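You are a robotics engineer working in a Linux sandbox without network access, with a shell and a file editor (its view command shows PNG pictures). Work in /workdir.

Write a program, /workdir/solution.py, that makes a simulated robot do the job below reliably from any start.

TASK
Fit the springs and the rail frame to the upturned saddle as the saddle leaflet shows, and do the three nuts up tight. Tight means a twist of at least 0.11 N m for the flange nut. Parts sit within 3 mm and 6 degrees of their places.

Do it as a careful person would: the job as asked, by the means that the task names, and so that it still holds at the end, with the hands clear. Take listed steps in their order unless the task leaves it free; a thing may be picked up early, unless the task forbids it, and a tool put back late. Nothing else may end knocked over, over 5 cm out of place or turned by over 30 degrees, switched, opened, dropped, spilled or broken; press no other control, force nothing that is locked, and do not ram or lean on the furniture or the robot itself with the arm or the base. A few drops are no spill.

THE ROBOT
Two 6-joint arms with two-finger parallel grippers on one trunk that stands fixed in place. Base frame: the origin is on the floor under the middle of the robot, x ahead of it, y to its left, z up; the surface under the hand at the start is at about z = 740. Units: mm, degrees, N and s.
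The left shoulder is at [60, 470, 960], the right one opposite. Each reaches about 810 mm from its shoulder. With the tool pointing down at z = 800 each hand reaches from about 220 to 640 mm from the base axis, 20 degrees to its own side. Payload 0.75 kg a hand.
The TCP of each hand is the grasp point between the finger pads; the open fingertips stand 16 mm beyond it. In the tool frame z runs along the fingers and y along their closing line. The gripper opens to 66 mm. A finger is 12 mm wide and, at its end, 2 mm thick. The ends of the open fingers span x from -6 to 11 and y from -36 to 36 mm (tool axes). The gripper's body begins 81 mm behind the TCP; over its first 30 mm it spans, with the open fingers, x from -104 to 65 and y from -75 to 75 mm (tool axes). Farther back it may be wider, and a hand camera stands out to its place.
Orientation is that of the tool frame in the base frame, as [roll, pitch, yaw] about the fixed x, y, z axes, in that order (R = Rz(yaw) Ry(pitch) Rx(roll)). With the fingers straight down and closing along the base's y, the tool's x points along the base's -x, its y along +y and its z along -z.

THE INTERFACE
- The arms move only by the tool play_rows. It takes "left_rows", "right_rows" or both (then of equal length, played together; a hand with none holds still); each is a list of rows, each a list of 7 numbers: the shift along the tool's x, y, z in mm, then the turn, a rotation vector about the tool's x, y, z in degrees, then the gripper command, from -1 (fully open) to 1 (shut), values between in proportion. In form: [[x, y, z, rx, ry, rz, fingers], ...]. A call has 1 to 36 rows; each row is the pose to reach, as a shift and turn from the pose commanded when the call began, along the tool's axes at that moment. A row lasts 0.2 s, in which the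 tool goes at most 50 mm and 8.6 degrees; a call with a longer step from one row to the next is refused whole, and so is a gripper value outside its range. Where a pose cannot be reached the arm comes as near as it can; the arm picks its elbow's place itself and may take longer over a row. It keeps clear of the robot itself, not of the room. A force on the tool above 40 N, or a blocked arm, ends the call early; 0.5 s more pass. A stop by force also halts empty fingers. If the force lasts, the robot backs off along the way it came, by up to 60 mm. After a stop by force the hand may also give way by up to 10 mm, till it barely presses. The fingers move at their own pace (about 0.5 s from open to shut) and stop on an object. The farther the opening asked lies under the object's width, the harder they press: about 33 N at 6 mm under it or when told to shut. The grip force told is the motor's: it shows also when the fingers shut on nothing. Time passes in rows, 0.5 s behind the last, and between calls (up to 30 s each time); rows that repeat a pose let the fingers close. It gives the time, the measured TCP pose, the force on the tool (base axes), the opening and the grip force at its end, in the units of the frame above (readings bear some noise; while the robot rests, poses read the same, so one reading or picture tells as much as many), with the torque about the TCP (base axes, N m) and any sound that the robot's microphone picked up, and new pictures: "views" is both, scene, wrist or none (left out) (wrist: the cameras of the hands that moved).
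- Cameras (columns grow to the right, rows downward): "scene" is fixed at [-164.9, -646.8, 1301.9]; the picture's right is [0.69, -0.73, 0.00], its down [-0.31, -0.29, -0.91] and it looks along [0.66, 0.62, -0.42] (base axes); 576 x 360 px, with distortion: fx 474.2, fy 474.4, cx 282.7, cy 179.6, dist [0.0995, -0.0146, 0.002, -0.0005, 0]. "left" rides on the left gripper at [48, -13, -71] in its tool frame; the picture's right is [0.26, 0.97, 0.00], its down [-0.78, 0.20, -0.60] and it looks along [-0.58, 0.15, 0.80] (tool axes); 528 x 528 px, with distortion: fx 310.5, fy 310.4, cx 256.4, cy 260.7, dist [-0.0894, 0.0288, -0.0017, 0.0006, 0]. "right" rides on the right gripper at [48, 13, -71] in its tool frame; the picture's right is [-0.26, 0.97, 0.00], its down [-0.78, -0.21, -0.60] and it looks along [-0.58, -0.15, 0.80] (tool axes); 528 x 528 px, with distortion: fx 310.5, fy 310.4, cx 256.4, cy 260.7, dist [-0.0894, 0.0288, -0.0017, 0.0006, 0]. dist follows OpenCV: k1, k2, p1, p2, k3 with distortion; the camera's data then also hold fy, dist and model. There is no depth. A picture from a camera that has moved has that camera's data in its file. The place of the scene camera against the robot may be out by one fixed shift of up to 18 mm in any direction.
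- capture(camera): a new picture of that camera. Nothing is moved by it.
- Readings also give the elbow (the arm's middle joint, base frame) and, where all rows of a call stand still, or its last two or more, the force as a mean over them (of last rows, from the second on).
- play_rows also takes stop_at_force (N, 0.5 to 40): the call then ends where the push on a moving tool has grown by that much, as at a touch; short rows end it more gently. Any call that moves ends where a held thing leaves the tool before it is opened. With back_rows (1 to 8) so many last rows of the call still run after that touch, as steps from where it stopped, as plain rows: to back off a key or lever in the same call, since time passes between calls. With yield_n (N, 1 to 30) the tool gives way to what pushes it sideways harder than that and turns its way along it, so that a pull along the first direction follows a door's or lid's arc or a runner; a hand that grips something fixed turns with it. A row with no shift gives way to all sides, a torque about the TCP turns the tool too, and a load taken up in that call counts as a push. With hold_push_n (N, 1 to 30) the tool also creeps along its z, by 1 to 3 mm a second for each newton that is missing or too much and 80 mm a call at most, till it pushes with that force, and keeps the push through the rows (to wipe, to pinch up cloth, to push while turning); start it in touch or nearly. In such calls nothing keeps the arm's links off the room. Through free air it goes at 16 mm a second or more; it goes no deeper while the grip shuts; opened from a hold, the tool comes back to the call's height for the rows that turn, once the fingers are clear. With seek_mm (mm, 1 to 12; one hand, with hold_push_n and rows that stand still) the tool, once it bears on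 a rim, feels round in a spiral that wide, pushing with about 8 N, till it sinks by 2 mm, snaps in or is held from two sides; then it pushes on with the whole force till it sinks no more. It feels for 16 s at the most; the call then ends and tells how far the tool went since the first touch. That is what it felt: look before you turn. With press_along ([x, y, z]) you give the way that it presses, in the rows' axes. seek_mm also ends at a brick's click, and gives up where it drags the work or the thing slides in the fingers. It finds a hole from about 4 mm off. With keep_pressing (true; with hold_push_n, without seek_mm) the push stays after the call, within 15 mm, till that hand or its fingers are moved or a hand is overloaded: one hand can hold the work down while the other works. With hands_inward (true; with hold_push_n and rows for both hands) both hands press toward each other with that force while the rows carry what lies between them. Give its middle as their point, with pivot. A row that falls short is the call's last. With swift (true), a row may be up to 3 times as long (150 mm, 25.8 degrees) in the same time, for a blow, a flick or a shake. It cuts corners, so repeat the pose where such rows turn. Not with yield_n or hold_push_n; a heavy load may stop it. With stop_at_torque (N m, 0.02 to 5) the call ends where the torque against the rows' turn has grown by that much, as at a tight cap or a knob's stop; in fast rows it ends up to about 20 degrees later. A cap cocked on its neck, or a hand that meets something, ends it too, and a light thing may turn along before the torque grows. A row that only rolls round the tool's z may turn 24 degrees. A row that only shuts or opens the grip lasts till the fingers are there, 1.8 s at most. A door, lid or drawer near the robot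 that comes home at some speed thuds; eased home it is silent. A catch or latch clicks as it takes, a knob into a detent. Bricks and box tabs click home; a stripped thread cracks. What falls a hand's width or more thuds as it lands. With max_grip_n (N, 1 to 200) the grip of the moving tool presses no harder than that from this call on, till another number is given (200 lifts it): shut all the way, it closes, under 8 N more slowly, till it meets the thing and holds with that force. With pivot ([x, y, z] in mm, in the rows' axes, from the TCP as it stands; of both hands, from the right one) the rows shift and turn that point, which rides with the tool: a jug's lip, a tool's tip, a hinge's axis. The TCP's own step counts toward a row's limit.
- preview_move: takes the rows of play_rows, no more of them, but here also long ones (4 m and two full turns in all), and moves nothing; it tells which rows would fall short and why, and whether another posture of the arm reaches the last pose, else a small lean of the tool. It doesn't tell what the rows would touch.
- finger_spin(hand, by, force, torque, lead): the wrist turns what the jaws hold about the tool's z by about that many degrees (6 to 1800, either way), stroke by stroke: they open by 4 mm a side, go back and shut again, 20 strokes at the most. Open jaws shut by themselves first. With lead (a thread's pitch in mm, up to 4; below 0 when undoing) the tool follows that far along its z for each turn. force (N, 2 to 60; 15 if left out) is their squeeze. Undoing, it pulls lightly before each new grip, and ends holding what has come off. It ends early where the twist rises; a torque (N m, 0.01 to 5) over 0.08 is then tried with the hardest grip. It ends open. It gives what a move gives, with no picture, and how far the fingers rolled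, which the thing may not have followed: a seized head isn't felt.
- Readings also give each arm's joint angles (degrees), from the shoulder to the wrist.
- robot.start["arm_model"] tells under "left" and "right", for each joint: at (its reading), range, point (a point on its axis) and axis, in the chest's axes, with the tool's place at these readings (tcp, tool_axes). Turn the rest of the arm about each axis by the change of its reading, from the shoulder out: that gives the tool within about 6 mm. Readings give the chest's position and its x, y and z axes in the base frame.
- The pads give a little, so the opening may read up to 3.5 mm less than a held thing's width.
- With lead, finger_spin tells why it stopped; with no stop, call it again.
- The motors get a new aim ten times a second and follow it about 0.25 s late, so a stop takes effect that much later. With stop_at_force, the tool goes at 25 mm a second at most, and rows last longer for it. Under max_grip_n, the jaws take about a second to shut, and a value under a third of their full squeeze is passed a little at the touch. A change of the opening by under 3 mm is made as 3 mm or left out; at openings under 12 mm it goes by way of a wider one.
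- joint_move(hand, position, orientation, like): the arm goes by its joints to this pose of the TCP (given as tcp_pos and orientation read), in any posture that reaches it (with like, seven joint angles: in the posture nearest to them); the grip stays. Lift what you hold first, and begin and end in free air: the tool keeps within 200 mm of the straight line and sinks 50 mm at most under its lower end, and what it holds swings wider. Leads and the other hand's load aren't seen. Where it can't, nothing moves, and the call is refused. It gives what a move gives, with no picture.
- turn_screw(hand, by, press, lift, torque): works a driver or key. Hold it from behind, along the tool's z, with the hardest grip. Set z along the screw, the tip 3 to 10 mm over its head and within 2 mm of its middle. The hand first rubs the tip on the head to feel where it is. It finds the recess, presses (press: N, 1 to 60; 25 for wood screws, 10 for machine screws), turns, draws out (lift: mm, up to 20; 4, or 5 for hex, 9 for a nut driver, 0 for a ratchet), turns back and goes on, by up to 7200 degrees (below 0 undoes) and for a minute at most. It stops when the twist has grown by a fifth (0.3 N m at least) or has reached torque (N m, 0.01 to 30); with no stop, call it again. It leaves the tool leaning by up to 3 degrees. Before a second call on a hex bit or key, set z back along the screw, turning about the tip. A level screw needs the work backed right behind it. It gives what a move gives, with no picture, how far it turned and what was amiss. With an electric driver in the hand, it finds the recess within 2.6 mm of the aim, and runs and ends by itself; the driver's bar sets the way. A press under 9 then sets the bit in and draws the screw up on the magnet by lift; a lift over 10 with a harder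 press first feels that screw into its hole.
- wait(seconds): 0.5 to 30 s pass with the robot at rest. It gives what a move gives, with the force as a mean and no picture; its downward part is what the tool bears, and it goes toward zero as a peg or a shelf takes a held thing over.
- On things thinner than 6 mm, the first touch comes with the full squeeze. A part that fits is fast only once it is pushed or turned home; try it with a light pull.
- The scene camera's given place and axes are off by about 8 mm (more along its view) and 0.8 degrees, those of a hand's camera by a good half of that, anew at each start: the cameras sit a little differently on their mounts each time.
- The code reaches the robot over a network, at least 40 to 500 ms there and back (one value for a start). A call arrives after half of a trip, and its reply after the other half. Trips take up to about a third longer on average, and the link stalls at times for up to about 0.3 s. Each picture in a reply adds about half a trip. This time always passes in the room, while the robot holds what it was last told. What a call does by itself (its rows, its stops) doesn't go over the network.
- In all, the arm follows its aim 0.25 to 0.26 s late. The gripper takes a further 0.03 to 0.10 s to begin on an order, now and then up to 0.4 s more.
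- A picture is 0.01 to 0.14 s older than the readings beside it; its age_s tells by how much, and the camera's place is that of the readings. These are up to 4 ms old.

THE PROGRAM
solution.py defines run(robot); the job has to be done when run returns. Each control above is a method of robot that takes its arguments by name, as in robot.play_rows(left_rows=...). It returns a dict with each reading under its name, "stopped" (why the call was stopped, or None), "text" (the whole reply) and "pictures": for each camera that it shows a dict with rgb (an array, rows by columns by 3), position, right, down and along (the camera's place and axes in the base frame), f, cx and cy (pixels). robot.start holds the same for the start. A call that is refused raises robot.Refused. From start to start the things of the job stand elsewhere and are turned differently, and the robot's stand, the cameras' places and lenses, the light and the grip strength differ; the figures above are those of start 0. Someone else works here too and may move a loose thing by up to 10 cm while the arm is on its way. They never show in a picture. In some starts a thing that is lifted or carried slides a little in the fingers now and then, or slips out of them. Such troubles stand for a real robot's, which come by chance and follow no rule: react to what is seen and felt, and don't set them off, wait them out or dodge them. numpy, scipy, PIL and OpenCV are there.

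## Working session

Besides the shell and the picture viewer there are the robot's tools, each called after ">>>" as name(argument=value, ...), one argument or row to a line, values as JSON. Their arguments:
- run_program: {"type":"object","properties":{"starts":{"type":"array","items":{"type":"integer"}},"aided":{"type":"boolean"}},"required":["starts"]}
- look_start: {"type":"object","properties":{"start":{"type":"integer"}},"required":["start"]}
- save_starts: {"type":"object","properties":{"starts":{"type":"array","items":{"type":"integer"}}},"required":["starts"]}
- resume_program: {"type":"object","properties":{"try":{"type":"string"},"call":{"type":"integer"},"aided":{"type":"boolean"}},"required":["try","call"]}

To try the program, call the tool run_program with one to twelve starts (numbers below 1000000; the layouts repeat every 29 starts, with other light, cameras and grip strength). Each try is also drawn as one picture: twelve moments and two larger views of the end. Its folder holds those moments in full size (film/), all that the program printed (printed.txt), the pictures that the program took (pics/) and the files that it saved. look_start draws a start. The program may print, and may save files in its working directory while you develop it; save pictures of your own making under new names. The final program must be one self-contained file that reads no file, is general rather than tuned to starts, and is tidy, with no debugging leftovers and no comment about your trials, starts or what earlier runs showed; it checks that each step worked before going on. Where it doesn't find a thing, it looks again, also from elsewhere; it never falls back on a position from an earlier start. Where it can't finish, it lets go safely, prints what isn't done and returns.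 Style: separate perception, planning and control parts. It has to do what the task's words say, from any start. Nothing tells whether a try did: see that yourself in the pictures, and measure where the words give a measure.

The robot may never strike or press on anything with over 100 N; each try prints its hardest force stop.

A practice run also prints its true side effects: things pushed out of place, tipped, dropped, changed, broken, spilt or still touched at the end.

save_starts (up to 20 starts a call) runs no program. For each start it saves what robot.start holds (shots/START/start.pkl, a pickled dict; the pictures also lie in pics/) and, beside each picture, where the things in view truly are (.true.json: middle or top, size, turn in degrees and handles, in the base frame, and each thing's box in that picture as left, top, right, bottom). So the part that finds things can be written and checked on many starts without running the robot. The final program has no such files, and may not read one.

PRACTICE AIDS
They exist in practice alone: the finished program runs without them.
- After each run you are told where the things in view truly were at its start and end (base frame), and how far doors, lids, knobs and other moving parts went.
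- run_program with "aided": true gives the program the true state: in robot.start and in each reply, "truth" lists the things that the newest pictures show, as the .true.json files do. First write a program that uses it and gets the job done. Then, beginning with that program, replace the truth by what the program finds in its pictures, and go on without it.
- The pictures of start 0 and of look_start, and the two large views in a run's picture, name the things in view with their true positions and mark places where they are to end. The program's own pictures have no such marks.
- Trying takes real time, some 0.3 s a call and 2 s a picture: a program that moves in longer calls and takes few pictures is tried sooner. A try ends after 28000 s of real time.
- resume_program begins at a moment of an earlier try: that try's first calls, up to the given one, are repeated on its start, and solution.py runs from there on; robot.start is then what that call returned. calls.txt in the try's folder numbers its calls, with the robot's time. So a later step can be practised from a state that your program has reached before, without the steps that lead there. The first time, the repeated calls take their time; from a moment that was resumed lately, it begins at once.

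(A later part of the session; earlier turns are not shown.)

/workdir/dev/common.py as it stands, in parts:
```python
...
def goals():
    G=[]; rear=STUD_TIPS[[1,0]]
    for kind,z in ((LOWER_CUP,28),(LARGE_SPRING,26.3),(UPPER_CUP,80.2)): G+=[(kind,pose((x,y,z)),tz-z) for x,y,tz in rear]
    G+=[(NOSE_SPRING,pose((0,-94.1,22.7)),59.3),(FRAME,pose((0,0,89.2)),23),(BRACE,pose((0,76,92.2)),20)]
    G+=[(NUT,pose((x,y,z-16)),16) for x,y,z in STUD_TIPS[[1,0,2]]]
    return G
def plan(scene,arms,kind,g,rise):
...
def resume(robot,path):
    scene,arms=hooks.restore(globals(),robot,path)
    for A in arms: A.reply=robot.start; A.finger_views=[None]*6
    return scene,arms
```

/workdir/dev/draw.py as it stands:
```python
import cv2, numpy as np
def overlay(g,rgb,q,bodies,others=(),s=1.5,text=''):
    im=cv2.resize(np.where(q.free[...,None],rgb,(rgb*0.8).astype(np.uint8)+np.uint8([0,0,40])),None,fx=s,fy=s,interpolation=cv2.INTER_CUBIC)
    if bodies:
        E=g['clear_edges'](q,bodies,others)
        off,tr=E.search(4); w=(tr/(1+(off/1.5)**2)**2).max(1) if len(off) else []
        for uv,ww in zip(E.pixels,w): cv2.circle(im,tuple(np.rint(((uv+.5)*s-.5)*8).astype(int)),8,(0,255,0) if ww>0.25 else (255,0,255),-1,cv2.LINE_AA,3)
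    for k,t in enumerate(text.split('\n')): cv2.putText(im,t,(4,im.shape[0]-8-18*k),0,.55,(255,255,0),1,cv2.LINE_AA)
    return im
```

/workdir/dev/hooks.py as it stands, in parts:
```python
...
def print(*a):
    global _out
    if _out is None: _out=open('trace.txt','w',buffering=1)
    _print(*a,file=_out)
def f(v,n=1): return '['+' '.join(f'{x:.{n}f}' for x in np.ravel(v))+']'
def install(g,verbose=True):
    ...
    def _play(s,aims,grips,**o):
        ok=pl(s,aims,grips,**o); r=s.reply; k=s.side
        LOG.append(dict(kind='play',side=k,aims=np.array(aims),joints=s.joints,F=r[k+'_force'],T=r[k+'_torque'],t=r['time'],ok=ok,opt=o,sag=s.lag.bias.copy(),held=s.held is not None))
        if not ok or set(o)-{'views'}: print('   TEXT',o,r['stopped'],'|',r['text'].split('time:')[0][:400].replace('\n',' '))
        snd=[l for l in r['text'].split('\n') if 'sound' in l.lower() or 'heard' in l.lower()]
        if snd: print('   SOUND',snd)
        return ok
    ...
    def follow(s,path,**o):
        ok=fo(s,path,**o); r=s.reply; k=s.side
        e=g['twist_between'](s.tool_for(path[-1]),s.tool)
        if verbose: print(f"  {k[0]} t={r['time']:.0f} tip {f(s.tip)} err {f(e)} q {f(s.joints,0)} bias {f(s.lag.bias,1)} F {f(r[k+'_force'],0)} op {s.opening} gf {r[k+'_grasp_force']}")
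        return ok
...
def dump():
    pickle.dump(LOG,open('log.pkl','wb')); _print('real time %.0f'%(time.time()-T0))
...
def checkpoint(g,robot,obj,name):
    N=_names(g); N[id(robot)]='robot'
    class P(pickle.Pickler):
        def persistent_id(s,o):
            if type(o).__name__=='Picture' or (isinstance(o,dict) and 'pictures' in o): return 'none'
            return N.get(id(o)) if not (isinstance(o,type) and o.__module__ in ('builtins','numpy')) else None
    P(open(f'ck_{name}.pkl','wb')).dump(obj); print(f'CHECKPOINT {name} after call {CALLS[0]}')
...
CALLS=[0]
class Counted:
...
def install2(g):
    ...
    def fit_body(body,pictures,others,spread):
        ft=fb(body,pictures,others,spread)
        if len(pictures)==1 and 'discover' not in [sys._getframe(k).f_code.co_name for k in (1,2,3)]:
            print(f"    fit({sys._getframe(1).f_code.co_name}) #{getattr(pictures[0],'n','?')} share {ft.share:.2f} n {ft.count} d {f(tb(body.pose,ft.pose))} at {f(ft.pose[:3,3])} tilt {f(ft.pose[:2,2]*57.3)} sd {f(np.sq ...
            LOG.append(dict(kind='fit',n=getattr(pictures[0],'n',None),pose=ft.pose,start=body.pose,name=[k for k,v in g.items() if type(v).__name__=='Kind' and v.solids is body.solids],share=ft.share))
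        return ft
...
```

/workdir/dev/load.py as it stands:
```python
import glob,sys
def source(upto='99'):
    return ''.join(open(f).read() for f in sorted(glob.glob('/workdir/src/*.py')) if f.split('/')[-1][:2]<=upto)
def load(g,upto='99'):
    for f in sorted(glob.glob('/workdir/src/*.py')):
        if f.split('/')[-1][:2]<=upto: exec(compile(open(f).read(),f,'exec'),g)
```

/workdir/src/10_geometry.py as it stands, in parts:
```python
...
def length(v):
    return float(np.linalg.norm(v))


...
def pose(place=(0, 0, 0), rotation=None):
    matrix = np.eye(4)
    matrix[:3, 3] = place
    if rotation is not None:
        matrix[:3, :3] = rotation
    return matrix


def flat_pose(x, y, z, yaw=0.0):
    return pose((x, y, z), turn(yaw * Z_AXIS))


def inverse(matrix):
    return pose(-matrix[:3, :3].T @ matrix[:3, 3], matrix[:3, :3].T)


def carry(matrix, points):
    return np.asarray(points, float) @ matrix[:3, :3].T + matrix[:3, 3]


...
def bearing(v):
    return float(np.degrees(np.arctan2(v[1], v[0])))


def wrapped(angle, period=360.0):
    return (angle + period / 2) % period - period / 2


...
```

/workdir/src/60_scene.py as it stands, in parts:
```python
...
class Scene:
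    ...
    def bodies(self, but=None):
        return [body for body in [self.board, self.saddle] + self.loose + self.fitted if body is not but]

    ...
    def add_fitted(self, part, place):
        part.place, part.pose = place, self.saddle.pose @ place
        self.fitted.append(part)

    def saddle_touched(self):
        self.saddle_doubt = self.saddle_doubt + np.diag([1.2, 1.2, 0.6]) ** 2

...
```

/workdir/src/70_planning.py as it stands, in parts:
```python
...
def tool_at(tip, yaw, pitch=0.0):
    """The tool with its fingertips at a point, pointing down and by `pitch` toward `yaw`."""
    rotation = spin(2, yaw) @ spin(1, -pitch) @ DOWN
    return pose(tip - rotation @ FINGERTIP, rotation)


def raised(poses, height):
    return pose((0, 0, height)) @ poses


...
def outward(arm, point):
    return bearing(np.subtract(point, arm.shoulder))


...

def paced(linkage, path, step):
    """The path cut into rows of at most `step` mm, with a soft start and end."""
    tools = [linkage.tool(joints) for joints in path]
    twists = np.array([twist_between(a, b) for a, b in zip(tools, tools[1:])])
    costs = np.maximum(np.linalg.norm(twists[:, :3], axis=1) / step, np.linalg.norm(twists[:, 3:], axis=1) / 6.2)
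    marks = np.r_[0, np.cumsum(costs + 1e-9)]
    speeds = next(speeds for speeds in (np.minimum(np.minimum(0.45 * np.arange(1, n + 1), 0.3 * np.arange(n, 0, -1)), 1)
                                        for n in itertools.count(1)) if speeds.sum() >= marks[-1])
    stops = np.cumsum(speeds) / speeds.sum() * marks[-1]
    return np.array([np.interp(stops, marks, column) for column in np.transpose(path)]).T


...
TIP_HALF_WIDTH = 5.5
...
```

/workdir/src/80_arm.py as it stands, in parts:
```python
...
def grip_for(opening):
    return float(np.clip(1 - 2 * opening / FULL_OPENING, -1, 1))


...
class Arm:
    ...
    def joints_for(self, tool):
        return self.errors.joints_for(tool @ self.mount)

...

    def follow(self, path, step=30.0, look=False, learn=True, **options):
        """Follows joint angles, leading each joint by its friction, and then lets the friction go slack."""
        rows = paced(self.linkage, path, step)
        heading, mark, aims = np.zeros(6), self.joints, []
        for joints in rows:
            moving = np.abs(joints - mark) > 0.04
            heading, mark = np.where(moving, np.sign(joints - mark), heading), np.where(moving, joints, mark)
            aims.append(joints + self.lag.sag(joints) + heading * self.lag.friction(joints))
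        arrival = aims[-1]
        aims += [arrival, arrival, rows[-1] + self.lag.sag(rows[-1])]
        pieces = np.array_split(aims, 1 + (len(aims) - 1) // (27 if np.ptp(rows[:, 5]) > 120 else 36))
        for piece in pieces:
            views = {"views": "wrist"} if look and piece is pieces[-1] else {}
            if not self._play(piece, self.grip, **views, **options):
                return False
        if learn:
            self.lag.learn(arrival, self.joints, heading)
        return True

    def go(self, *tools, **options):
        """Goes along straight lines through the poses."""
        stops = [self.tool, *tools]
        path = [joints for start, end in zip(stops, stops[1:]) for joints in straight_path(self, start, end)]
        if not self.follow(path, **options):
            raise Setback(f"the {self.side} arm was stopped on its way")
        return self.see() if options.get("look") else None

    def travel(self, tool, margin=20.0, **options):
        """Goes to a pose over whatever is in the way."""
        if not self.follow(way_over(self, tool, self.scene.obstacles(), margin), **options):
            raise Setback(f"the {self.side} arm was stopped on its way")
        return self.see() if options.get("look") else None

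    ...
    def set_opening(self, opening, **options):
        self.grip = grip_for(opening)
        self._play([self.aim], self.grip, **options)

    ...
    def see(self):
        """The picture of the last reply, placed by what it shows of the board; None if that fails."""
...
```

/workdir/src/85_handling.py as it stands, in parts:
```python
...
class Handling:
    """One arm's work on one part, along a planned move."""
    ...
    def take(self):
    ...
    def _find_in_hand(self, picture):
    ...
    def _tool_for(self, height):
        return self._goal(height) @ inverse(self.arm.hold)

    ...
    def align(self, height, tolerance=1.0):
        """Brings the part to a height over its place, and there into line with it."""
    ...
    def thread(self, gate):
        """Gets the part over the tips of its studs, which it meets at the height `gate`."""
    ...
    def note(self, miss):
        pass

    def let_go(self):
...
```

```bash
cd /workdir && cat runs/014_start9/trace.txt | cut -c1-420
```

```text
PLAN flange nut right cost 2.3 pitch 5 yaw 30->90 from [75.6 -239.1 8.0]
  l t=390 tip [-180.5 473.4 244.3] err [1.2 0.3 -1.3 0.1 0.1 0.0] q [-20 -97 108 1 79 -19] bias [-0.0 0.1 -0.3 0.2 0.2 -0.1] F [0 -1 -0] op 66.1 gf 0.1
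  r t=394 tip [76.5 -240.5 68.3] err [0.8 -1.4 1.7 -0.0 -0.1 0.1] q [15 -41 67 1 60 -16] bias [0.0 -0.1 -0.1 -0.0 -0.0 0.0] F [4 1 -1] op 66.1 gf 0.1
  see#0 right share 0.68 n 237 d [-0.8 0.8 -0.2 0.1 0.0 -0.0] |u| 1.2 sd [0.24 0.31 0.30] wood 0.34 saddle [0.2 -0.4 0.3]
    fit(refit) #0 share 0.60 n 79 d [0.4 0.2 -0.0 0.2 -0.8 -0.4] at [76.1 -238.9 8.0] tilt [-0.8 -0.2] sd [0.44 0.22 1.26 1.40 1.80 2.82]
    fit(pin_down) #0 share 0.59 n 79 d [-0.0 -0.0 0.0 0.0 -0.0 -0.2] at [76.0 -238.9 8.0] tilt [0.0 0.0] sd [0.14 0.12 0.00 0.00 0.00 2.36]
  r t=396 tip [78.5 -239.0 25.3] err [2.3 -0.0 1.3 0.1 -0.5 0.2] q [15 -37 68 2 54 -16] bias [0.1 -0.1 -0.0 -0.0 0.1 0.1] F [5 1 -2] op 25.5 gf 0.0
  see#1 right share 0.56 n 178 d [0.4 0.1 -0.1 0.0 -0.2 -0.0] |u| 1.3 sd [0.19 0.22 0.22] wood 0.34 saddle [0.2 -0.4 0.3]
    fit(refit) #1 share 0.65 n 67 d [0.4 0.3 -0.3 0.5 -0.0 0.1] at [76.4 -238.7 7.7] tilt [-0.0 -0.5] sd [0.26 0.15 0.54 0.96 1.13 1.35]
    fit(pin_down) #1 share 0.63 n 67 d [0.0 -0.1 0.0 0.0 0.0 0.4] at [76.2 -238.8 8.0] tilt [0.0 0.0] sd [0.10 0.10 0.00 0.00 0.00 2.17]
  r t=398 tip [75.1 -239.2 11.0] err [-1.0 -0.3 -0.5 -0.0 0.2 -0.1] q [15 -35 68 2 53 -16] bias [0.1 -0.1 -0.1 -0.1 0.0 0.1] F [2 0 -3] op 25.5 gf 0.0
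  r t=402 tip [75.2 -239.6 41.3] err [-0.1 -0.3 0.1 -0.2 -0.1 -0.0] q [15 -39 67 1 57 -16] bias [0.1 -0.1 -0.1 0.0 0.1 0.0] F [4 0 -3] op 13.3 gf 27.7
  see#2 right share 0.63 n 144 d [0.1 -0.1 -1.2 -0.1 -0.1 0.1] |u| 1.9 sd [0.20 0.28 0.22] wood 0.34 saddle [0.2 -0.4 0.3]
    fit(_find_in_hand) #2 share 0.68 n 25 d [0.4 0.1 -0.6 0.4 -0.6 0.0] at [76.6 -239.2 36.4] tilt [-0.8 -0.1] sd [0.46 0.26 0.65 1.41 2.11 0.97]
  r t=406 tip [-25.3 -93.2 105.2] err [-0.9 -1.0 0.8 -0.1 -0.2 -0.1] q [35 -48 71 4 65 -58] bias [0.1 -0.0 -0.2 0.1 0.1 -0.0] F [-1 0 -0] op 13.3 gf 28.0
  r t=408 tip [-25.5 -92.6 88.8] err [-1.1 -0.6 -1.0 -0.3 0.3 0.1] q [35 -46 71 4 64 -58] bias [0.1 -0.0 -0.2 0.1 0.0 -0.0] F [-1 -1 -2] op 13.3 gf 27.5
  see#3 right share 0.53 n 366 d [-0.4 1.3 -0.1 -0.1 0.4 0.1] |u| 2.4 sd [0.31 0.22 0.24] wood 0.31 saddle [-0.3 -0.6 0.2]
    fit(_find_in_hand) #3 share 0.66 n 26 d [0.0 0.2 -0.3 0.5 0.1 -0.0] at [-26.0 -90.0 84.9] tilt [0.7 0.2] sd [0.24 0.47 0.68 2.30 0.98 0.97]
    MISS [1.05 -0.66 1.05 0.20 -0.75 -0.26] hold [-1.4 -0.1 0.4 -0.1 -1.1 -0.1]
  r t=410 tip [-24.8 -91.6 89.8] err [0.2 0.4 1.0 0.1 0.1 0.1] q [35 -46 71 4 64 -58] bias [0.1 -0.0 -0.2 0.1 0.0 -0.0] F [-1 -1 -3] op 13.3 gf 27.9
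  see#4 right share 0.56 n 371 d [0.1 0.1 -0.1 0.0 -0.0 0.0] |u| 0.7 sd [0.23 0.17 0.19] wood 0.31 saddle [-0.3 -0.5 0.2]
    fit(_find_in_hand) #4 share 0.64 n 25 d [0.1 0.2 -0.2 0.5 0.1 0.0] at [-24.6 -90.2 86.0] tilt [0.5 0.2] sd [0.25 0.48 0.68 2.33 0.98 0.97]
    MISS [-0.39 -0.42 0.03 0.18 -0.54 -0.39] hold [-1.4 -0.1 0.3 -0.1 -1.1 -0.1]
CHECKPOINT aligned after call 9
  r t=412 tip [-23.5 -90.9 86.7] err [1.5 1.1 2.0 0.0 -0.2 -0.2] q [35 -46 72 4 62 -58] bias [0.1 -0.0 -0.2 0.1 0.0 -0.0] F [5 3 -1] op 13.3 gf 28.4
  see#5 right share 0.47 n 359 d [-0.2 -0.0 -0.1 -0.0 0.0 0.0] |u| 0.5 sd [0.21 0.18 0.22] wood 0.31 saddle [-0.3 -0.5 0.1]
    fit(_find_in_hand) #5 share 0.67 n 26 d [-0.0 0.1 -0.3 0.6 0.1 -0.0] at [-23.6 -89.6 83.0] tilt [-0.2 -0.2] sd [0.25 0.45 0.66 2.30 0.98 0.97]
    MISS [0.96] hold [-1.3 -0.0 0.3 -0.2 -1.3 -0.1]
  r t=414 tip [-25.2 -90.7 82.1] err [-0.2 1.1 0.4 0.1 -0.3 0.1] q [35 -46 72 3 61 -58] bias [0.1 -0.0 -0.2 0.1 0.0 -0.0] F [-2 -2 -1] op 13.3 gf 28.0
  see#6 right share 0.48 n 341 d [0.1 -0.0 0.2 0.1 0.0 -0.0] |u| 1.2 sd [0.19 0.18 0.21] wood 0.31 saddle [-0.4 -0.4 0.1]
    fit(_find_in_hand) #6 share 0.60 n 26 d [0.1 0.2 -0.2 0.5 0.1 0.0] at [-25.0 -89.5 78.7] tilt [-0.3 -0.1] sd [0.26 0.47 0.68 2.30 0.98 0.97]
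    MISS [-3.33] hold [-1.3 -0.1 0.2 -0.2 -1.2 -0.1]
  r t=416 tip [-25.1 -90.7 79.2] err [0.1 1.1 0.6 0.1 -0.1 0.3] q [35 -46 72 4 61 -58] bias [0.1 -0.0 -0.2 0.1 0.0 -0.0] F [1 2 -1] op 13.3 gf 27.8
  see#7 right share 0.48 n 325 d [-0.2 -0.0 0.1 0.1 0.1 -0.0] |u| 1.4 sd [0.19 0.19 0.22] wood 0.31 saddle [-0.5 -0.3 0.2]
    fit(_find_in_hand) #7 share 0.67 n 26 d [0.1 0.3 -0.3 0.5 0.1 0.0] at [-25.1 -89.3 75.7] tilt [-0.0 -0.2] sd [0.24 0.44 0.65 2.31 0.98 0.97]
    MISS [-6.34] hold [-1.4 -0.2 0.3 -0.2 -1.3 -0.2]
CHECKPOINT on after call 12
SPIN the arm has no room for the strokes time: 459.1
left_tcp_pos: [303.7, 385.2, 1006.4]
left_orientation: [179.4, -0.3, 179.1]
left_force: [-0.3, -0.1, -0.3]
left_torque: [0.03, -0.01, 0.01]
left_opening: 66.1
left_grasp_force: 0.1
left_joint angles: [19.6, -17.8, 0.0, 118.9, -0.5, 79.4, 18.7]
left_elbow: [27.0, 481.9, 1264.0]
right_tcp_pos: [452.6, -180.7, 844.0]
right_orientation: [178.6, -4.0, 100.1]
right_force: [-0.8, 0.3, 0.6]
right_torque: [-0.06, 0.22, 0.01]
right_opening: 13.7
right_grasp_force: 13.9
right_joint angles: [35.1, 32.3, 0.0, 85.1, 3.6, 59.6, 113.2]
right_elbow: [232.0, -349.0, 1181.9]
chest position: [0.2, 0.0, 960.1]
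chest axes: [[1.0, 0.0, -0.0002], [0.0, 1.0, -0.0001], [0.0002, 0.0001, 1.0]]
fingers rolled: 232.0
strokes: 5
stopped: the arm has no room for the strokes
  see#8 right share 0.63 n 249 d [0.7 -0.8 1.1 -0.2 0.3 0.1] |u| 2.6 sd [0.30 0.25 0.35] wood 0.31 saddle [-0.7 -0.4 0.1]
[-26.8 -84.1 80.7] [35.1 -46.4 73.8 3.6 59.7 113.9]
SPIN the grip shut on nothing time: 522.2
left_tcp_pos: [303.7, 385.2, 1006.3]
left_orientation: [179.4, -0.3, 179.1]
left_force: [-0.2, -0.4, -0.2]
left_mean force: [0.08, 0.06, 0.13]
left_torque: [0.01, -0.01, -0.02]
left_opening: 66.1
left_grasp_force: 0.0
left_joint angles: [19.6, -17.7, 0.0, 118.9, -0.5, 79.4, 18.7]
left_elbow: [27.0, 481.9, 1264.0]
right_tcp_pos: [460.3, -189.6, 849.6]
right_orientation: [176.2, 1.5, -170.6]
right_force: [-4.3, -3.3, 1.8]
right_mean force: [-4.9, -3.46, 1.14]
right_torque: [-0.06, 0.04, -0.02]
right_opening: 0.0
right_grasp_force: 21.7
right_joint angles: [33.9, 32.1, 0.0, 84.3, 3.3, 60.7, 22.9]
right_elbow: [234.0, -353.0, 1181.9]
chest position: [-0.0, -0.1, 960.1]
chest axes: [[1.0, 0.0, 0.0], [0.0, 1.0, 0.0], [0.0, 0.0, 1.0]]
fingers rolled: 270.0
strokes: 3
stopped: the grip shut on nothing
  see#9 right share 0.64 n 347 d [0.7 -0.3 -0.9 0.0 -0.2 0.1] |u| 2.2 sd [0.20 0.24 0.22] wood 0.31 saddle [-0.8 -0.2 0.0]
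[-22.7 -98.3 84.1] [33.9 -46.6 73.1 3.3 60.6 22.9]
SPIN the jaws are shut, and hold nothing time: 525.4
left_tcp_pos: [303.7, 385.2, 1006.3]
left_orientation: [179.4, -0.3, 179.1]
left_force: [-0.4, -0.7, -0.8]
left_mean force: [-0.05, 0.02, 0.08]
left_torque: [0.04, -0.05, 0.02]
left_opening: 66.1
left_grasp_force: 0.0
left_joint angles: [19.6, -17.7, 0.0, 118.9, -0.5, 79.4, 18.7]
left_elbow: [27.0, 481.9, 1264.0]
right_tcp_pos: [460.5, -189.4, 849.5]
right_orientation: [176.2, 1.5, -170.6]
right_force: [-3.9, -3.0, 1.6]
right_mean force: [-4.09, -2.76, 1.69]
right_torque: [-0.04, 0.05, 0.02]
right_opening: 0.0
right_grasp_force: 21.6
right_joint angles: [33.9, 32.2, 0.0, 84.3, 3.3, 60.7, 22.9]
right_elbow: [234.0, -353.0, 1181.9]
chest position: [-0.0, -0.1, 960.1]
chest axes: [[1.0, 0.0, 0.0], [0.0, 1.0, 0.0], [0.0, 0.0, 1.0]]
fingers rolled: 0.0
strokes: 0
stopped: the jaws are shut, and hold nothing
  see#10 right share 0.65 n 348 d [-0.0 0.1 -0.0 0.0 -0.1 -0.0] |u| 1.0 sd [0.16 0.20 0.20] wood 0.31 saddle [-0.8 -0.1 -0.0]
[-22.6 -98.2 84.0] [33.9 -46.6 73.0 3.3 60.6 22.9]
SPIN the jaws are shut, and hold nothing time: 528.6
left_tcp_pos: [303.7, 385.2, 1006.3]
left_orientation: [179.4, -0.3, 179.1]
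left_force: [0.0, 0.0, 0.5]
left_mean force: [-0.31, 0.23, 0.0]
left_torque: [-0.02, -0.01, 0.01]
left_opening: 66.1
left_grasp_force: 0.0
left_joint angles: [19.6, -17.7, 0.0, 118.9, -0.5, 79.4, 18.7]
left_elbow: [27.0, 481.9, 1264.0]
right_tcp_pos: [460.6, -189.3, 849.5]
right_orientation: [176.2, 1.6, -170.6]
right_force: [-4.2, -2.1, 2.2]
right_mean force: [-3.67, -2.69, 1.66]
right_torque: [-0.03, -0.05, 0.02]
right_opening: 0.0
right_grasp_force: 22.0
right_joint angles: [33.9, 32.2, 0.0, 84.2, 3.3, 60.7, 22.9]
right_elbow: [234.9, -352.9, 1182.2]
chest position: [-0.0, -0.1, 960.1]
chest axes: [[1.0, 0.0, 0.0], [0.0, 1.0, 0.0], [0.0, 0.0, 1.0]]
fingers rolled: 0.0
strokes: 0
stopped: the jaws are shut, and hold nothing
  see#11 right share 0.65 n 348 d [-0.1 0.0 -0.2 0.0 0.0 -0.0] |u| 0.7 sd [0.15 0.18 0.20] wood 0.31 saddle [-0.9 -0.1 -0.1]
[-22.6 -98.0 83.8] [33.9 -46.6 73.1 3.2 60.5 22.9]
```

```bash
cd /workdir && python3 - <<'E'
def sub(path,a,b,n=1):
    s=open(path).read(); assert s.count(a)>=1,(path,a); open(path,'w').write(s.replace(a,b,n))
sub('src/70_planning.py','def paced(linkage, path, step):\n    """The path cut into rows of at most `step` mm, with a soft start and end."""','def paced(linkage, path, step, swing_step):\n    """The path cut into rows of at most so many mm and degrees, with a soft start and end."""')
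sub('src/70_planning.py','np.linalg.norm(twists[:, 3:], axis=1) / 6.2)','np.linalg.norm(twists[:, 3:], axis=1) / swing_step)')
sub('src/80_arm.py','def follow(self, path, step=30.0, look=False, learn=True, **options):','def follow(self, path, step=30.0, swing_step=6.2, look=False, learn=True, **options):')
sub('src/80_arm.py','rows = paced(self.linkage, path, step)','rows = paced(self.linkage, path, step, swing_step)')
E
cat > solution.py <<'E'
import sys; sys.path.insert(0,'/workdir/dev')
import load; load.load(globals(),'89')
import hooks; from hooks import f, print
hooks.install(globals()); hooks.install2(globals()); exec(open('/workdir/dev/common.py').read())
def run(robot):
    try: main(hooks.Counted(robot))
    finally: hooks.dump()
def tr(A,P):
    B=np.array([480,-90,749.])
    return [(f(np.array(t['centre'])-B,0),t.get('yaw'),t.get('tilt')) for t in A.reply.get('truth',[]) if t['name']=='flange nut' and length((np.array(t['centre'])-B-P)[:2])<25]
def spin_nut(scene,A,p,pitch,y0,sweep,n,swing=15,torque=0.15):
    def tool(yaw,dz=0): return tool_at(carry(scene.saddle.pose,p.place[:3,3])+(0,0,4.5+dz+TIP_HALF_WIDTH*np.sin(np.radians(pitch))),yaw,pitch)
    def arc(a,b,dz=0): return [A.joints_for(tool(a+(b-a)*s,dz*s)) for s in np.linspace(0,1,2+int(abs(b-a)/4))]
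    def sight(q):
        ft=fit_body(p,[q],scene.bodies(but=p),np.diag([.4,.4,1.5,.5,.5,10]))
        if ft.share>0.4:
            loc=inverse(scene.saddle.pose)@ft.pose; p.place=flat_pose(*p.place[:2,3],loc[2,3],bearing(loc[:3,0])); p.pose=scene.saddle.pose@p.place
        print('NUT z %.1f yaw %.0f'%(p.place[2,3],bearing(p.pose[:3,0])%60),'truth',tr(A,p.pose[:3,3]))
    A.grip=grip_for(28)
    A.travel(tool(y0,20),10); sight(A.go(tool(y0,8),step=8,look=True))
    now=y0+wrapped(bearing(p.pose[:3,0])+30-y0,60); A.go(tool(now),step=5); stops=0
    for k in range(n):
        A.set_opening(0); r=A.reply; print('SHUT',A.opening,f(r[A.side+'_torque'],2),f(r[A.side+'_force'],0))
        ok=A.follow([A.joints]+arc(now,now-sweep,-1.25*sweep/360)[1:],swing_step=swing,swift=swing>7,learn=False,stop_at_torque=torque); r=A.reply
        got=bearing(-A.tool[:3,0]); got=now-sweep/2+wrapped(got-(now-sweep/2))
        print('STROKE',k,ok,'turned %.0f'%(now-got),A.opening,f(r[A.side+'_torque'],2),f(r[A.side+'_force'],0),'lag',f(A.aim-A.joints))
        p.place=flat_pose(*(p.place[:3,3]-(0,0,1.25*(now-got)/360)),bearing(p.place[:3,0])-(now-got)); p.pose=scene.saddle.pose@p.place
        A.set_opening(28); scene.saddle_touched()
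        now=y0+wrapped(got-y0,60)
        A.follow([A.joints]+arc(got,now)[1:],swing_step=18,swift=True,look=True); sight(A.see())
        if not ok:
            stops+=1; torque=[.15,.25,.4,.6,1.,2.][min(stops,5)]; swing=5
            if stops>5: break
    A.go(raised(A.tool,30))
def main(robot):
    scene,arms=resume(robot,'/workdir/runs/013_start9/ck_done8.pkl')
    kind,g,gate=goals()[11]
    m,p=plan(scene,arms,kind,g,gate); H=Handling(m,p); A=m.arm
    H.take()
    A.travel(H._tool_for(gate+18),12)
    H.align(gate+4,0.7)
    for h in (-5,-10,-13):
        H._find_in_hand(A.go(H._tool_for(gate+h),step=3,learn=False,look=True)); H.note([H.height-gate]); print(tr(A,m.goal[:3,3]))
    H.let_go(); loc=inverse(scene.saddle.pose)@p.pose
    scene.add_fitted(p,flat_pose(*g[:2,3],loc[2,3],bearing(loc[:3,0])))
    spin_nut(scene,A,p,0,outward(A,p.pose[:3,3])+120,240,22)
E
```

```text
(no output)
```

>>> resume_program(
  try="013_start9",
  call=150,
  aided=true,
)

```text
start 9: the program ran to its end; ended at 607 s after 79 calls; force stops 0; side effects: none; picture: runs/015_start9/film.png
truly, at the start (base frame, mm): spring cup middle [385.0, 100.0, 761.0], turned -90.0 degrees; spring cup middle [385.0, 240.0, 757.0], turned -90.0 degrees; large coil spring middle [304.0, -136.0, 770.0], turned 164.0 degrees; spring cup middle [460.0, 100.0, 761.0], turned -90.0 degrees; spring cup middle [460.0, 240.0, 757.0], turned -90.0 degrees; large coil spring middle [309.0, 207.0, 770.0], turned 24.0 degrees; small nose spring middle [308.0, 37.0, 760.0], turned 124.0 degrees; rail frame middle [440.0, -341.0, 782.0], turned -90.0 degrees; cross brace middle [550.0, 195.0, 760.0], turned -90.0 degrees; flange nut middle [555.0, -267.0, 762.0], turned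 -90.0 degrees; flange nut middle [555.0, -329.0, 762.0], turned -90.0 degrees; flange nut middle [555.0, -391.0, 762.0], turned -90.0 degrees; saddle top middle [455.0, -85.0, 805.0], turned -90.0 degrees; saddle board middle [480.0, -90.0, 764.0], turned -90.0 degrees
truly, at the end (base frame, mm): spring cup middle [517.0, -16.0, 776.0], turned -91.0 degrees; spring cup middle [397.0, -13.0, 833.0], turned -136.0 degrees; large coil spring middle [516.0, -16.0, 805.0], turned 177.0 degrees; spring cup middle [397.0, -13.0, 776.0], turned -77.0 degrees; spring cup middle [517.0, -16.0, 833.0], turned -151.0 degrees; large coil spring middle [397.0, -13.0, 805.0], turned -7.0 degrees; small nose spring middle [453.0, -184.0, 792.0], turned 96.0 degrees; rail frame middle [456.0, -100.0, 837.0], turned -92.0 degrees; cross brace middle [457.0, -15.0, 844.0], turned -1.0 degrees; flange nut middle [556.0, -269.0, 762.0], turned -90.0 degrees; flange nut middle [453.0, -184.0, 821.0], turned -110.0 degrees; flange nut middle [556.0, -393.0, 762.0], turned -90.0 degrees; saddle board middle [481.0, -92.0, 764.0], turned -90.0 degrees; saddle top middle [456.0, -90.0, 805.0], turned -91.0 degrees; saddle leaflet middle [750.0, -365.0, 873.0], turned -90.0 degrees; orange t-shirt middle [787.0, -35.0, 766.0], its own corners (two of the hem, then the upper outer ends) [[764.0, 20.0, 746.0], [811.0, -5.0, 742.0], [753.0, -44.0, 741.0], [933.0, -33.0, 747.0]], the middle of its top edge [825.0, -74.0, 742.0], 20% lying open
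real time 653
```

```bash
cd /workdir && grep -E "MISS|^\[|NUT|SHUT|STROKE|TEXT|SOUND" runs/015_start9/trace.txt | cut -c1-260
```

```text
    MISS [0.54 0.64 0.11 2.16 -0.31 -0.28] hold [1.4 0.0 2.1 0.1 1.3 -0.1]
    MISS [-0.04 0.45 -1.11 2.60 -0.27 -0.26] hold [1.6 0.1 1.8 0.1 1.8 -0.1]
    MISS [0.07] hold [1.8 0.0 1.4 0.2 2.2 -0.1]
[('[-25 -90 86]', -30.0, 2)]
    MISS [-5.57] hold [2.1 0.2 1.3 0.2 2.2 -0.1]
[('[-25 -90 80]', -30.0, 0)]
    MISS [-5.82] hold [2.2 0.1 0.7 0.2 2.7 -0.1]
[('[-25 -90 80]', -30.0, 0)]
NUT z 75.5 yaw 1 truth [('[-25 -90 80]', -30.0, 0)]
SHUT 13.3 [0.06 -0.22 0.04] [0 0 0]
   TEXT {'swift': True, 'stop_at_torque': 0.15} None | 
STROKE 0 True turned 240 13.3 [0.11 -0.24 0.02] [-2 -1 0] lag [0.0 -1.2 -0.5 -0.1 0.1 0.3]
   TEXT {'views': 'wrist', 'swift': True} None | 
NUT z 75.8 yaw 60 truth [('[-25 -90 79]', 91.0, 0)]
SHUT 13.3 [-0.23 0.11 0.03] [4 3 1]
   TEXT {'swift': True, 'stop_at_torque': 0.15} None | 
STROKE 1 True turned 240 13.3 [0.18 0.03 0.00] [-2 0 -0] lag [-0.1 -1.1 -0.8 -0.0 0.3 0.1]
   TEXT {'views': 'wrist', 'swift': True} None | 
NUT z 75.1 yaw 0 truth [('[-27 -90 78]', -149.0, 0)]
SHUT 13.3 [0.10 -0.24 0.00] [-3 -2 0]
   TEXT {'swift': True, 'stop_at_torque': 0.15} None | 
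STROKE 2 True turned 240 13.3 [-0.04 0.02 0.00] [4 3 -1] lag [-0.0 -1.3 -0.4 0.1 0.1 -0.1]
   TEXT {'views': 'wrist', 'swift': True} None | 
NUT z 74.6 yaw 1 truth [('[-26 -90 78]', -29.0, 0)]
SHUT 13.3 [0.11 -0.11 0.00] [-3 -1 1]
   TEXT {'swift': True, 'stop_at_torque': 0.15} None | 
STROKE 3 True turned 240 13.3 [0.23 -0.07 -0.01] [-4 -4 -0] lag [0.1 -1.2 -0.8 0.1 0.1 0.1]
   TEXT {'views': 'wrist', 'swift': True} None | 
NUT z 73.7 yaw 59 truth [('[-27 -90 77]', 91.0, 0)]
SHUT 13.3 [-0.04 -0.12 0.06] [1 1 -0]
   TEXT {'swift': True, 'stop_at_torque': 0.15} None | 
STROKE 4 True turned 240 13.3 [0.07 -0.20 0.02] [-2 -2 0] lag [-0.1 -1.3 -0.5 0.0 0.1 -0.0]
   TEXT {'views': 'wrist', 'swift': True} None | 
NUT z 72.9 yaw 1 truth [('[-27 -90 76]', -149.0, 0)]
SHUT 12.9 [-0.02 -0.14 0.03] [2 3 0]
   TEXT {'swift': True, 'stop_at_torque': 0.15} None | 
STROKE 5 True turned 240 12.9 [0.26 -0.03 -0.03] [-2 -1 1] lag [-0.1 -1.2 -0.4 0.1 -0.2 -0.1]
   TEXT {'views': 'wrist', 'swift': True} None | 
NUT z 72.0 yaw 4 truth [('[-27 -90 75]', -29.0, 0)]
SHUT 13.3 [0.16 -0.24 0.01] [-5 -4 -0]
   TEXT {'swift': True, 'stop_at_torque': 0.15} None | 
STROKE 6 True turned 240 13.3 [0.09 -0.32 0.04] [-5 -3 -1] lag [0.0 -1.2 -0.6 0.1 -0.0 0.2]
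   TEXT {'views': 'wrist', 'swift': True} None | 
NUT z 71.2 yaw 4 truth [('[-26 -91 74]', 92.0, 0)]
SHUT 12.9 [0.09 -0.29 0.04] [-5 -3 1]
   TEXT {'swift': True, 'stop_at_torque': 0.15} None | 
STROKE 7 True turned 240 12.9 [0.06 -0.30 0.09] [-1 -0 0] lag [0.1 -1.1 -0.7 -0.0 0.1 0.4]
   TEXT {'views': 'wrist', 'swift': True} None | 
NUT z 70.8 yaw 6 truth [('[-26 -91 73]', -148.0, 0)]
SHUT 13.3 [-0.22 0.12 0.02] [5 5 -0]
   TEXT {'swift': True, 'stop_at_torque': 0.15} None | 
STROKE 8 True turned 240 13.3 [0.06 -0.28 0.09] [-0 -0 0] lag [0.1 -1.4 -0.3 0.0 -0.1 0.4]
   TEXT {'views': 'wrist', 'swift': True} None | 
NUT z 69.8 yaw 3 truth [('[-24 -91 73]', -28.0, 0)]
SHUT 12.9 [0.12 -0.15 0.03] [-2 -1 0]
   TEXT {'swift': True, 'stop_at_torque': 0.15} stopped in row 8 (right hand): the torque grew by the amount asked; the commanded pose is now the measured one | 
STROKE 9 False turned 82 13.3 [0.13 -0.19 -0.06] [-4 -3 0] lag [0.0 0.0 0.0 0.0 0.0 0.0]
   TEXT {'views': 'wrist', 'swift': True} None | 
NUT z 69.4 yaw 44 truth [('[-27 -92 72]', -108.0, 0)]
SHUT 12.9 [0.11 -0.26 0.09] [-2 -2 -1]
   TEXT {'swift': False, 'stop_at_torque': 0.25} stopped in row 21 (right hand): the held thing left the tool; the commanded pose is now the measured one | 
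STROKE 10 False turned 97 0.0 [0.14 -0.13 0.00] [-5 -3 -0] lag [0.0 0.0 0.0 0.0 0.0 0.0]
   TEXT {'views': 'wrist', 'swift': True} None | 
NUT z 68.7 yaw 7 truth [('[-21 -89 72]', -107.0, 0)]
SHUT 14.8 [-0.02 0.04 -0.04] [2 3 -1]
   TEXT {'swift': False, 'stop_at_torque': 0.4} stopped in row 13 (right hand): the held thing left the tool; the commanded pose is now the measured one | 
STROKE 11 False turned 57 0.0 [0.23 -0.18 -0.04] [-4 -3 -0] lag [0.0 0.0 0.0 0.0 0.0 0.0]
   TEXT {'views': 'wrist', 'swift': True} None | 
NUT z 68.3 yaw 13 truth [('[-22 -91 72]', -108.0, 0)]
SHUT 14.8 [-0.16 0.11 0.04] [3 1 -1]
   TEXT {'swift': False, 'stop_at_torque': 0.6} stopped in row 14 (right hand): the held thing left the tool; the commanded pose is now the measured one | 
STROKE 12 False turned 63 0.0 [0.17 -0.14 -0.02] [-5 -3 -0] lag [0.0 0.0 0.0 0.0 0.0 0.0]
   TEXT {'views': 'wrist', 'swift': True} None | 
NUT z 68.6 yaw 10 truth [('[-23 -92 72]', -108.0, 0)]
SHUT 14.8 [0.21 -0.22 0.00] [1 -1 -0]
   TEXT {'swift': False, 'stop_at_torque': 1.0} None | 
   TEXT {'swift': False, 'stop_at_torque': 1.0} stopped in row 17 (right hand): the held thing left the tool; the commanded pose is now the measured one | 
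STROKE 13 False turned 213 0.0 [0.13 -0.21 -0.03] [-4 -2 0] lag [0.0 0.0 0.0 0.0 0.0 0.0]
   TEXT {'views': 'wrist', 'swift': True} None | 
NUT z 67.7 yaw 40 truth [('[-26 -92 72]', -109.0, 0)]
SHUT 14.1 [0.20 -0.20 0.04] [-4 -3 0]
   TEXT {'swift': False, 'stop_at_torque': 2.0} stopped in row 20 (right hand): the held thing left the tool; the commanded pose is now the measured one | 
STROKE 14 False turned 91 0.0 [0.20 -0.15 -0.02] [-4 -3 -1] lag [0.0 0.0 0.0 0.0 0.0 0.0]
   TEXT {'views': 'wrist', 'swift': True} None | 
NUT z 67.6 yaw 12 truth [('[-27 -94 72]', -110.0, 0)]
```

```bash
cd /workdir && python3 - <<'E'
def sub(path,a,b,n=1):
    s=open(path).read(); assert s.count(a)>=1,(path,a); open(path,'w').write(s.replace(a,b,n))
sub('dev/hooks.py',"t={r['time']:.0f} tip","t={r['time']:.0f} c{CALLS[0]} rt{time.time()-T0:.0f} tip")
sub('dev/hooks.py',"if not ok or set(o)-{'views'}:","if not ok or set(o)-{'views','swift','stop_at_torque'}:")
E
cat > solution.py <<'E'
import sys; sys.path.insert(0,'/workdir/dev')
import load; load.load(globals(),'89')
import hooks; from hooks import f, print
hooks.install(globals()); hooks.install2(globals()); exec(open('/workdir/dev/common.py').read())
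def run(robot):
    try: main(hooks.Counted(robot))
    finally: hooks.dump()
def tr(A,P):
    B=np.array([480,-90,749.])
    return [(f(np.array(t['centre'])-B,0),t.get('yaw'),t.get('tilt')) for t in A.reply.get('truth',[]) if t['name']=='flange nut' and length((np.array(t['centre'])-B-P)[:2])<25 or t['name']=='saddle top']
def spin_nut(scene,A,p,pitch,y0,sweep,n,swing=15,torque=0.13,every=1):
    def tool(yaw,dz=0): return tool_at(carry(scene.saddle.pose,p.place[:3,3])+(0,0,3.5+dz+TIP_HALF_WIDTH*np.sin(np.radians(pitch))),yaw,pitch)
    def arc(a,b,dz=0): return [A.joints_for(tool(a+(b-a)*s,dz*s)) for s in np.linspace(0,1,2+int(abs(b-a)/4))]
    def sight(q):
        ft=fit_body(p,[q],scene.bodies(but=p),np.diag([.4,.4,1.0,.5,.5,10]))
        if ft.share>0.4:
            loc=inverse(scene.saddle.pose)@ft.pose; p.place=flat_pose(*p.place[:2,3],loc[2,3],bearing(loc[:3,0])); p.pose=scene.saddle.pose@p.place
        print('NUT z %.1f yaw %.0f'%(p.place[2,3],bearing(p.pose[:3,0])%60),'truth',tr(A,p.pose[:3,3]))
    A.grip=grip_for(28)
    A.travel(tool(y0,20),10); sight(A.go(tool(y0,8),step=8,look=True))
    now=y0+wrapped(bearing(p.pose[:3,0])+30-y0,60); A.go(tool(now),step=5)
    for k in range(n):
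        A.set_opening(0); r=A.reply; print('SHUT',A.opening,f(r[A.side+'_torque'],2),f(r[A.side+'_force'],0))
        ok=A.follow([A.joints]+arc(now,now-sweep,-1.25*sweep/360)[1:],swing_step=swing,swift=swing>7,learn=False,stop_at_torque=torque); r=A.reply
        got=bearing(-A.tool[:3,0]); got=now-sweep/2+wrapped(got-(now-sweep/2))
        print('STROKE',k,ok,'turned %.0f'%(now-got),A.opening,f(r[A.side+'_torque'],2),f(r[A.side+'_force'],0),'lag',f(A.aim-A.joints))
        p.place=flat_pose(*(p.place[:3,3]-(0,0,1.25*(now-got)/360)),bearing(p.place[:3,0])-(now-got)); p.pose=scene.saddle.pose@p.place
        A.set_opening(28); scene.saddle_touched()
        now=y0+wrapped(got-y0,60); look=k%every==0 or not ok
        A.follow([A.joints]+arc(got,now)[1:],swing_step=18,swift=True,look=look)
        if look: sight(A.see())
        if not ok and p.place[2,3]<p.seat+2.5: break
    hooks.checkpoint(globals(),A.robot,(scene,ARMS,p),'seated%d'%len(scene.fitted))
    for rep in range(2):
        now=y0+wrapped(bearing(p.pose[:3,0])+30-y0,60)
        A.go(tool(now+8),step=5); A.go(tool(now),step=5); print('FREE',f(A.reply[A.side+'_torque'],2))
        A.set_opening(0)
        for d in range(2,31,2):
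            j=A.joints_for(tool(now-d))-A.joints_for(tool(now-d+2))
            A._play([A.aim+j]*2,A.grip,**({'views':'wrist'} if d%10==0 else {})); r=A.reply
            print('STEP',d,'yaw %.1f'%wrapped(now-bearing(-A.tool[:3,0])),A.opening,r[A.side+'_grasp_force'],f(r[A.side+'_torque'],2),f(r[A.side+'_force'],0),'lag',f(A.aim-A.joints),tr(A,p.pose[:3,3]))
            if A.opening<5: break
        A.set_opening(28); scene.saddle_touched(); sight(A.go(tool(now),step=5,look=True))
    A.go(raised(A.tool,40))
def main(robot):
    global ARMS
    scene,arms=resume(robot,'/workdir/runs/013_start9/ck_done8.pkl'); ARMS=arms
    for idx,pitch,sweep in ((11,0,240),(9,24,60)):
        kind,g,gate=goals()[idx]
        m,p=plan(scene,arms,kind,g,gate); H=Handling(m,p); A=m.arm
        H.take()
        A.travel(H._tool_for(gate+18),12)
        H.thread(gate)
        H.let_go(); loc=inverse(scene.saddle.pose)@p.pose
        scene.add_fitted(p,flat_pose(*g[:2,3],loc[2,3],bearing(loc[:3,0]))); p.seat=g[2,3]+0.6
        spin_nut(scene,A,p,pitch,outward(A,p.pose[:3,3])+sweep/2,sweep,50,swing=15 if pitch==0 else 10,every=1 if pitch==0 else 4)
E
```

```text
(no output)
```

>>> resume_program(
  try="013_start9",
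  call=150,
  aided=true,
)

```text
start 9: the program ran to its end; ended at 1124 s after 358 calls; force stops 0; side effects: none; picture: runs/016_start9/film.png
truly, at the start (base frame, mm): spring cup middle [385.0, 100.0, 761.0], turned -90.0 degrees; spring cup middle [385.0, 240.0, 757.0], turned -90.0 degrees; large coil spring middle [304.0, -136.0, 770.0], turned 164.0 degrees; spring cup middle [460.0, 100.0, 761.0], turned -90.0 degrees; spring cup middle [460.0, 240.0, 757.0], turned -90.0 degrees; large coil spring middle [309.0, 207.0, 770.0], turned 24.0 degrees; small nose spring middle [308.0, 37.0, 760.0], turned 124.0 degrees; rail frame middle [440.0, -341.0, 782.0], turned -90.0 degrees; cross brace middle [550.0, 195.0, 760.0], turned -90.0 degrees; flange nut middle [555.0, -267.0, 762.0], turned -90.0 degrees; flange nut middle [555.0, -329.0, 762.0], turned -90.0 degrees; flange nut middle [555.0, -391.0, 762.0], turned -90.0 degrees; saddle top middle [455.0, -85.0, 805.0], turned -90.0 degrees; saddle board middle [480.0, -90.0, 764.0], turned -90.0 degrees
truly, at the end (base frame, mm): spring cup middle [531.0, 10.0, 776.0], turned -91.0 degrees; spring cup middle [411.0, 12.0, 833.0], turned -132.0 degrees; large coil spring middle [531.0, 10.0, 805.0], turned 179.0 degrees; spring cup middle [411.0, 12.0, 776.0], turned -77.0 degrees; spring cup middle [531.0, 10.0, 833.0], turned -151.0 degrees; large coil spring middle [411.0, 12.0, 805.0], turned -6.0 degrees; small nose spring middle [469.0, -159.0, 792.0], turned 97.0 degrees; rail frame middle [470.0, -75.0, 837.0], turned -91.0 degrees; cross brace middle [471.0, 12.0, 844.0], turned -1.0 degrees; flange nut middle [570.0, -248.0, 762.0], turned -91.0 degrees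; flange nut middle [469.0, -159.0, 821.0], turned -49.0 degrees; flange nut middle [531.0, 10.0, 857.0], turned 99.0 degrees; saddle top middle [470.0, -65.0, 805.0], turned -91.0 degrees; saddle board middle [496.0, -70.0, 764.0], turned -90.0 degrees; orange t-shirt middle [787.0, -35.0, 766.0], its own corners (two of the hem, then the upper outer ends) [[764.0, 20.0, 746.0], [811.0, -5.0, 742.0], [753.0, -44.0, 741.0], [933.0, -33.0, 747.0]], the middle of its top edge [825.0, -74.0, 742.0], 20% lying open; folded orange t-shirt middle [775.0, 192.0, 771.0], turned -89.0 degrees
real time 1891
```

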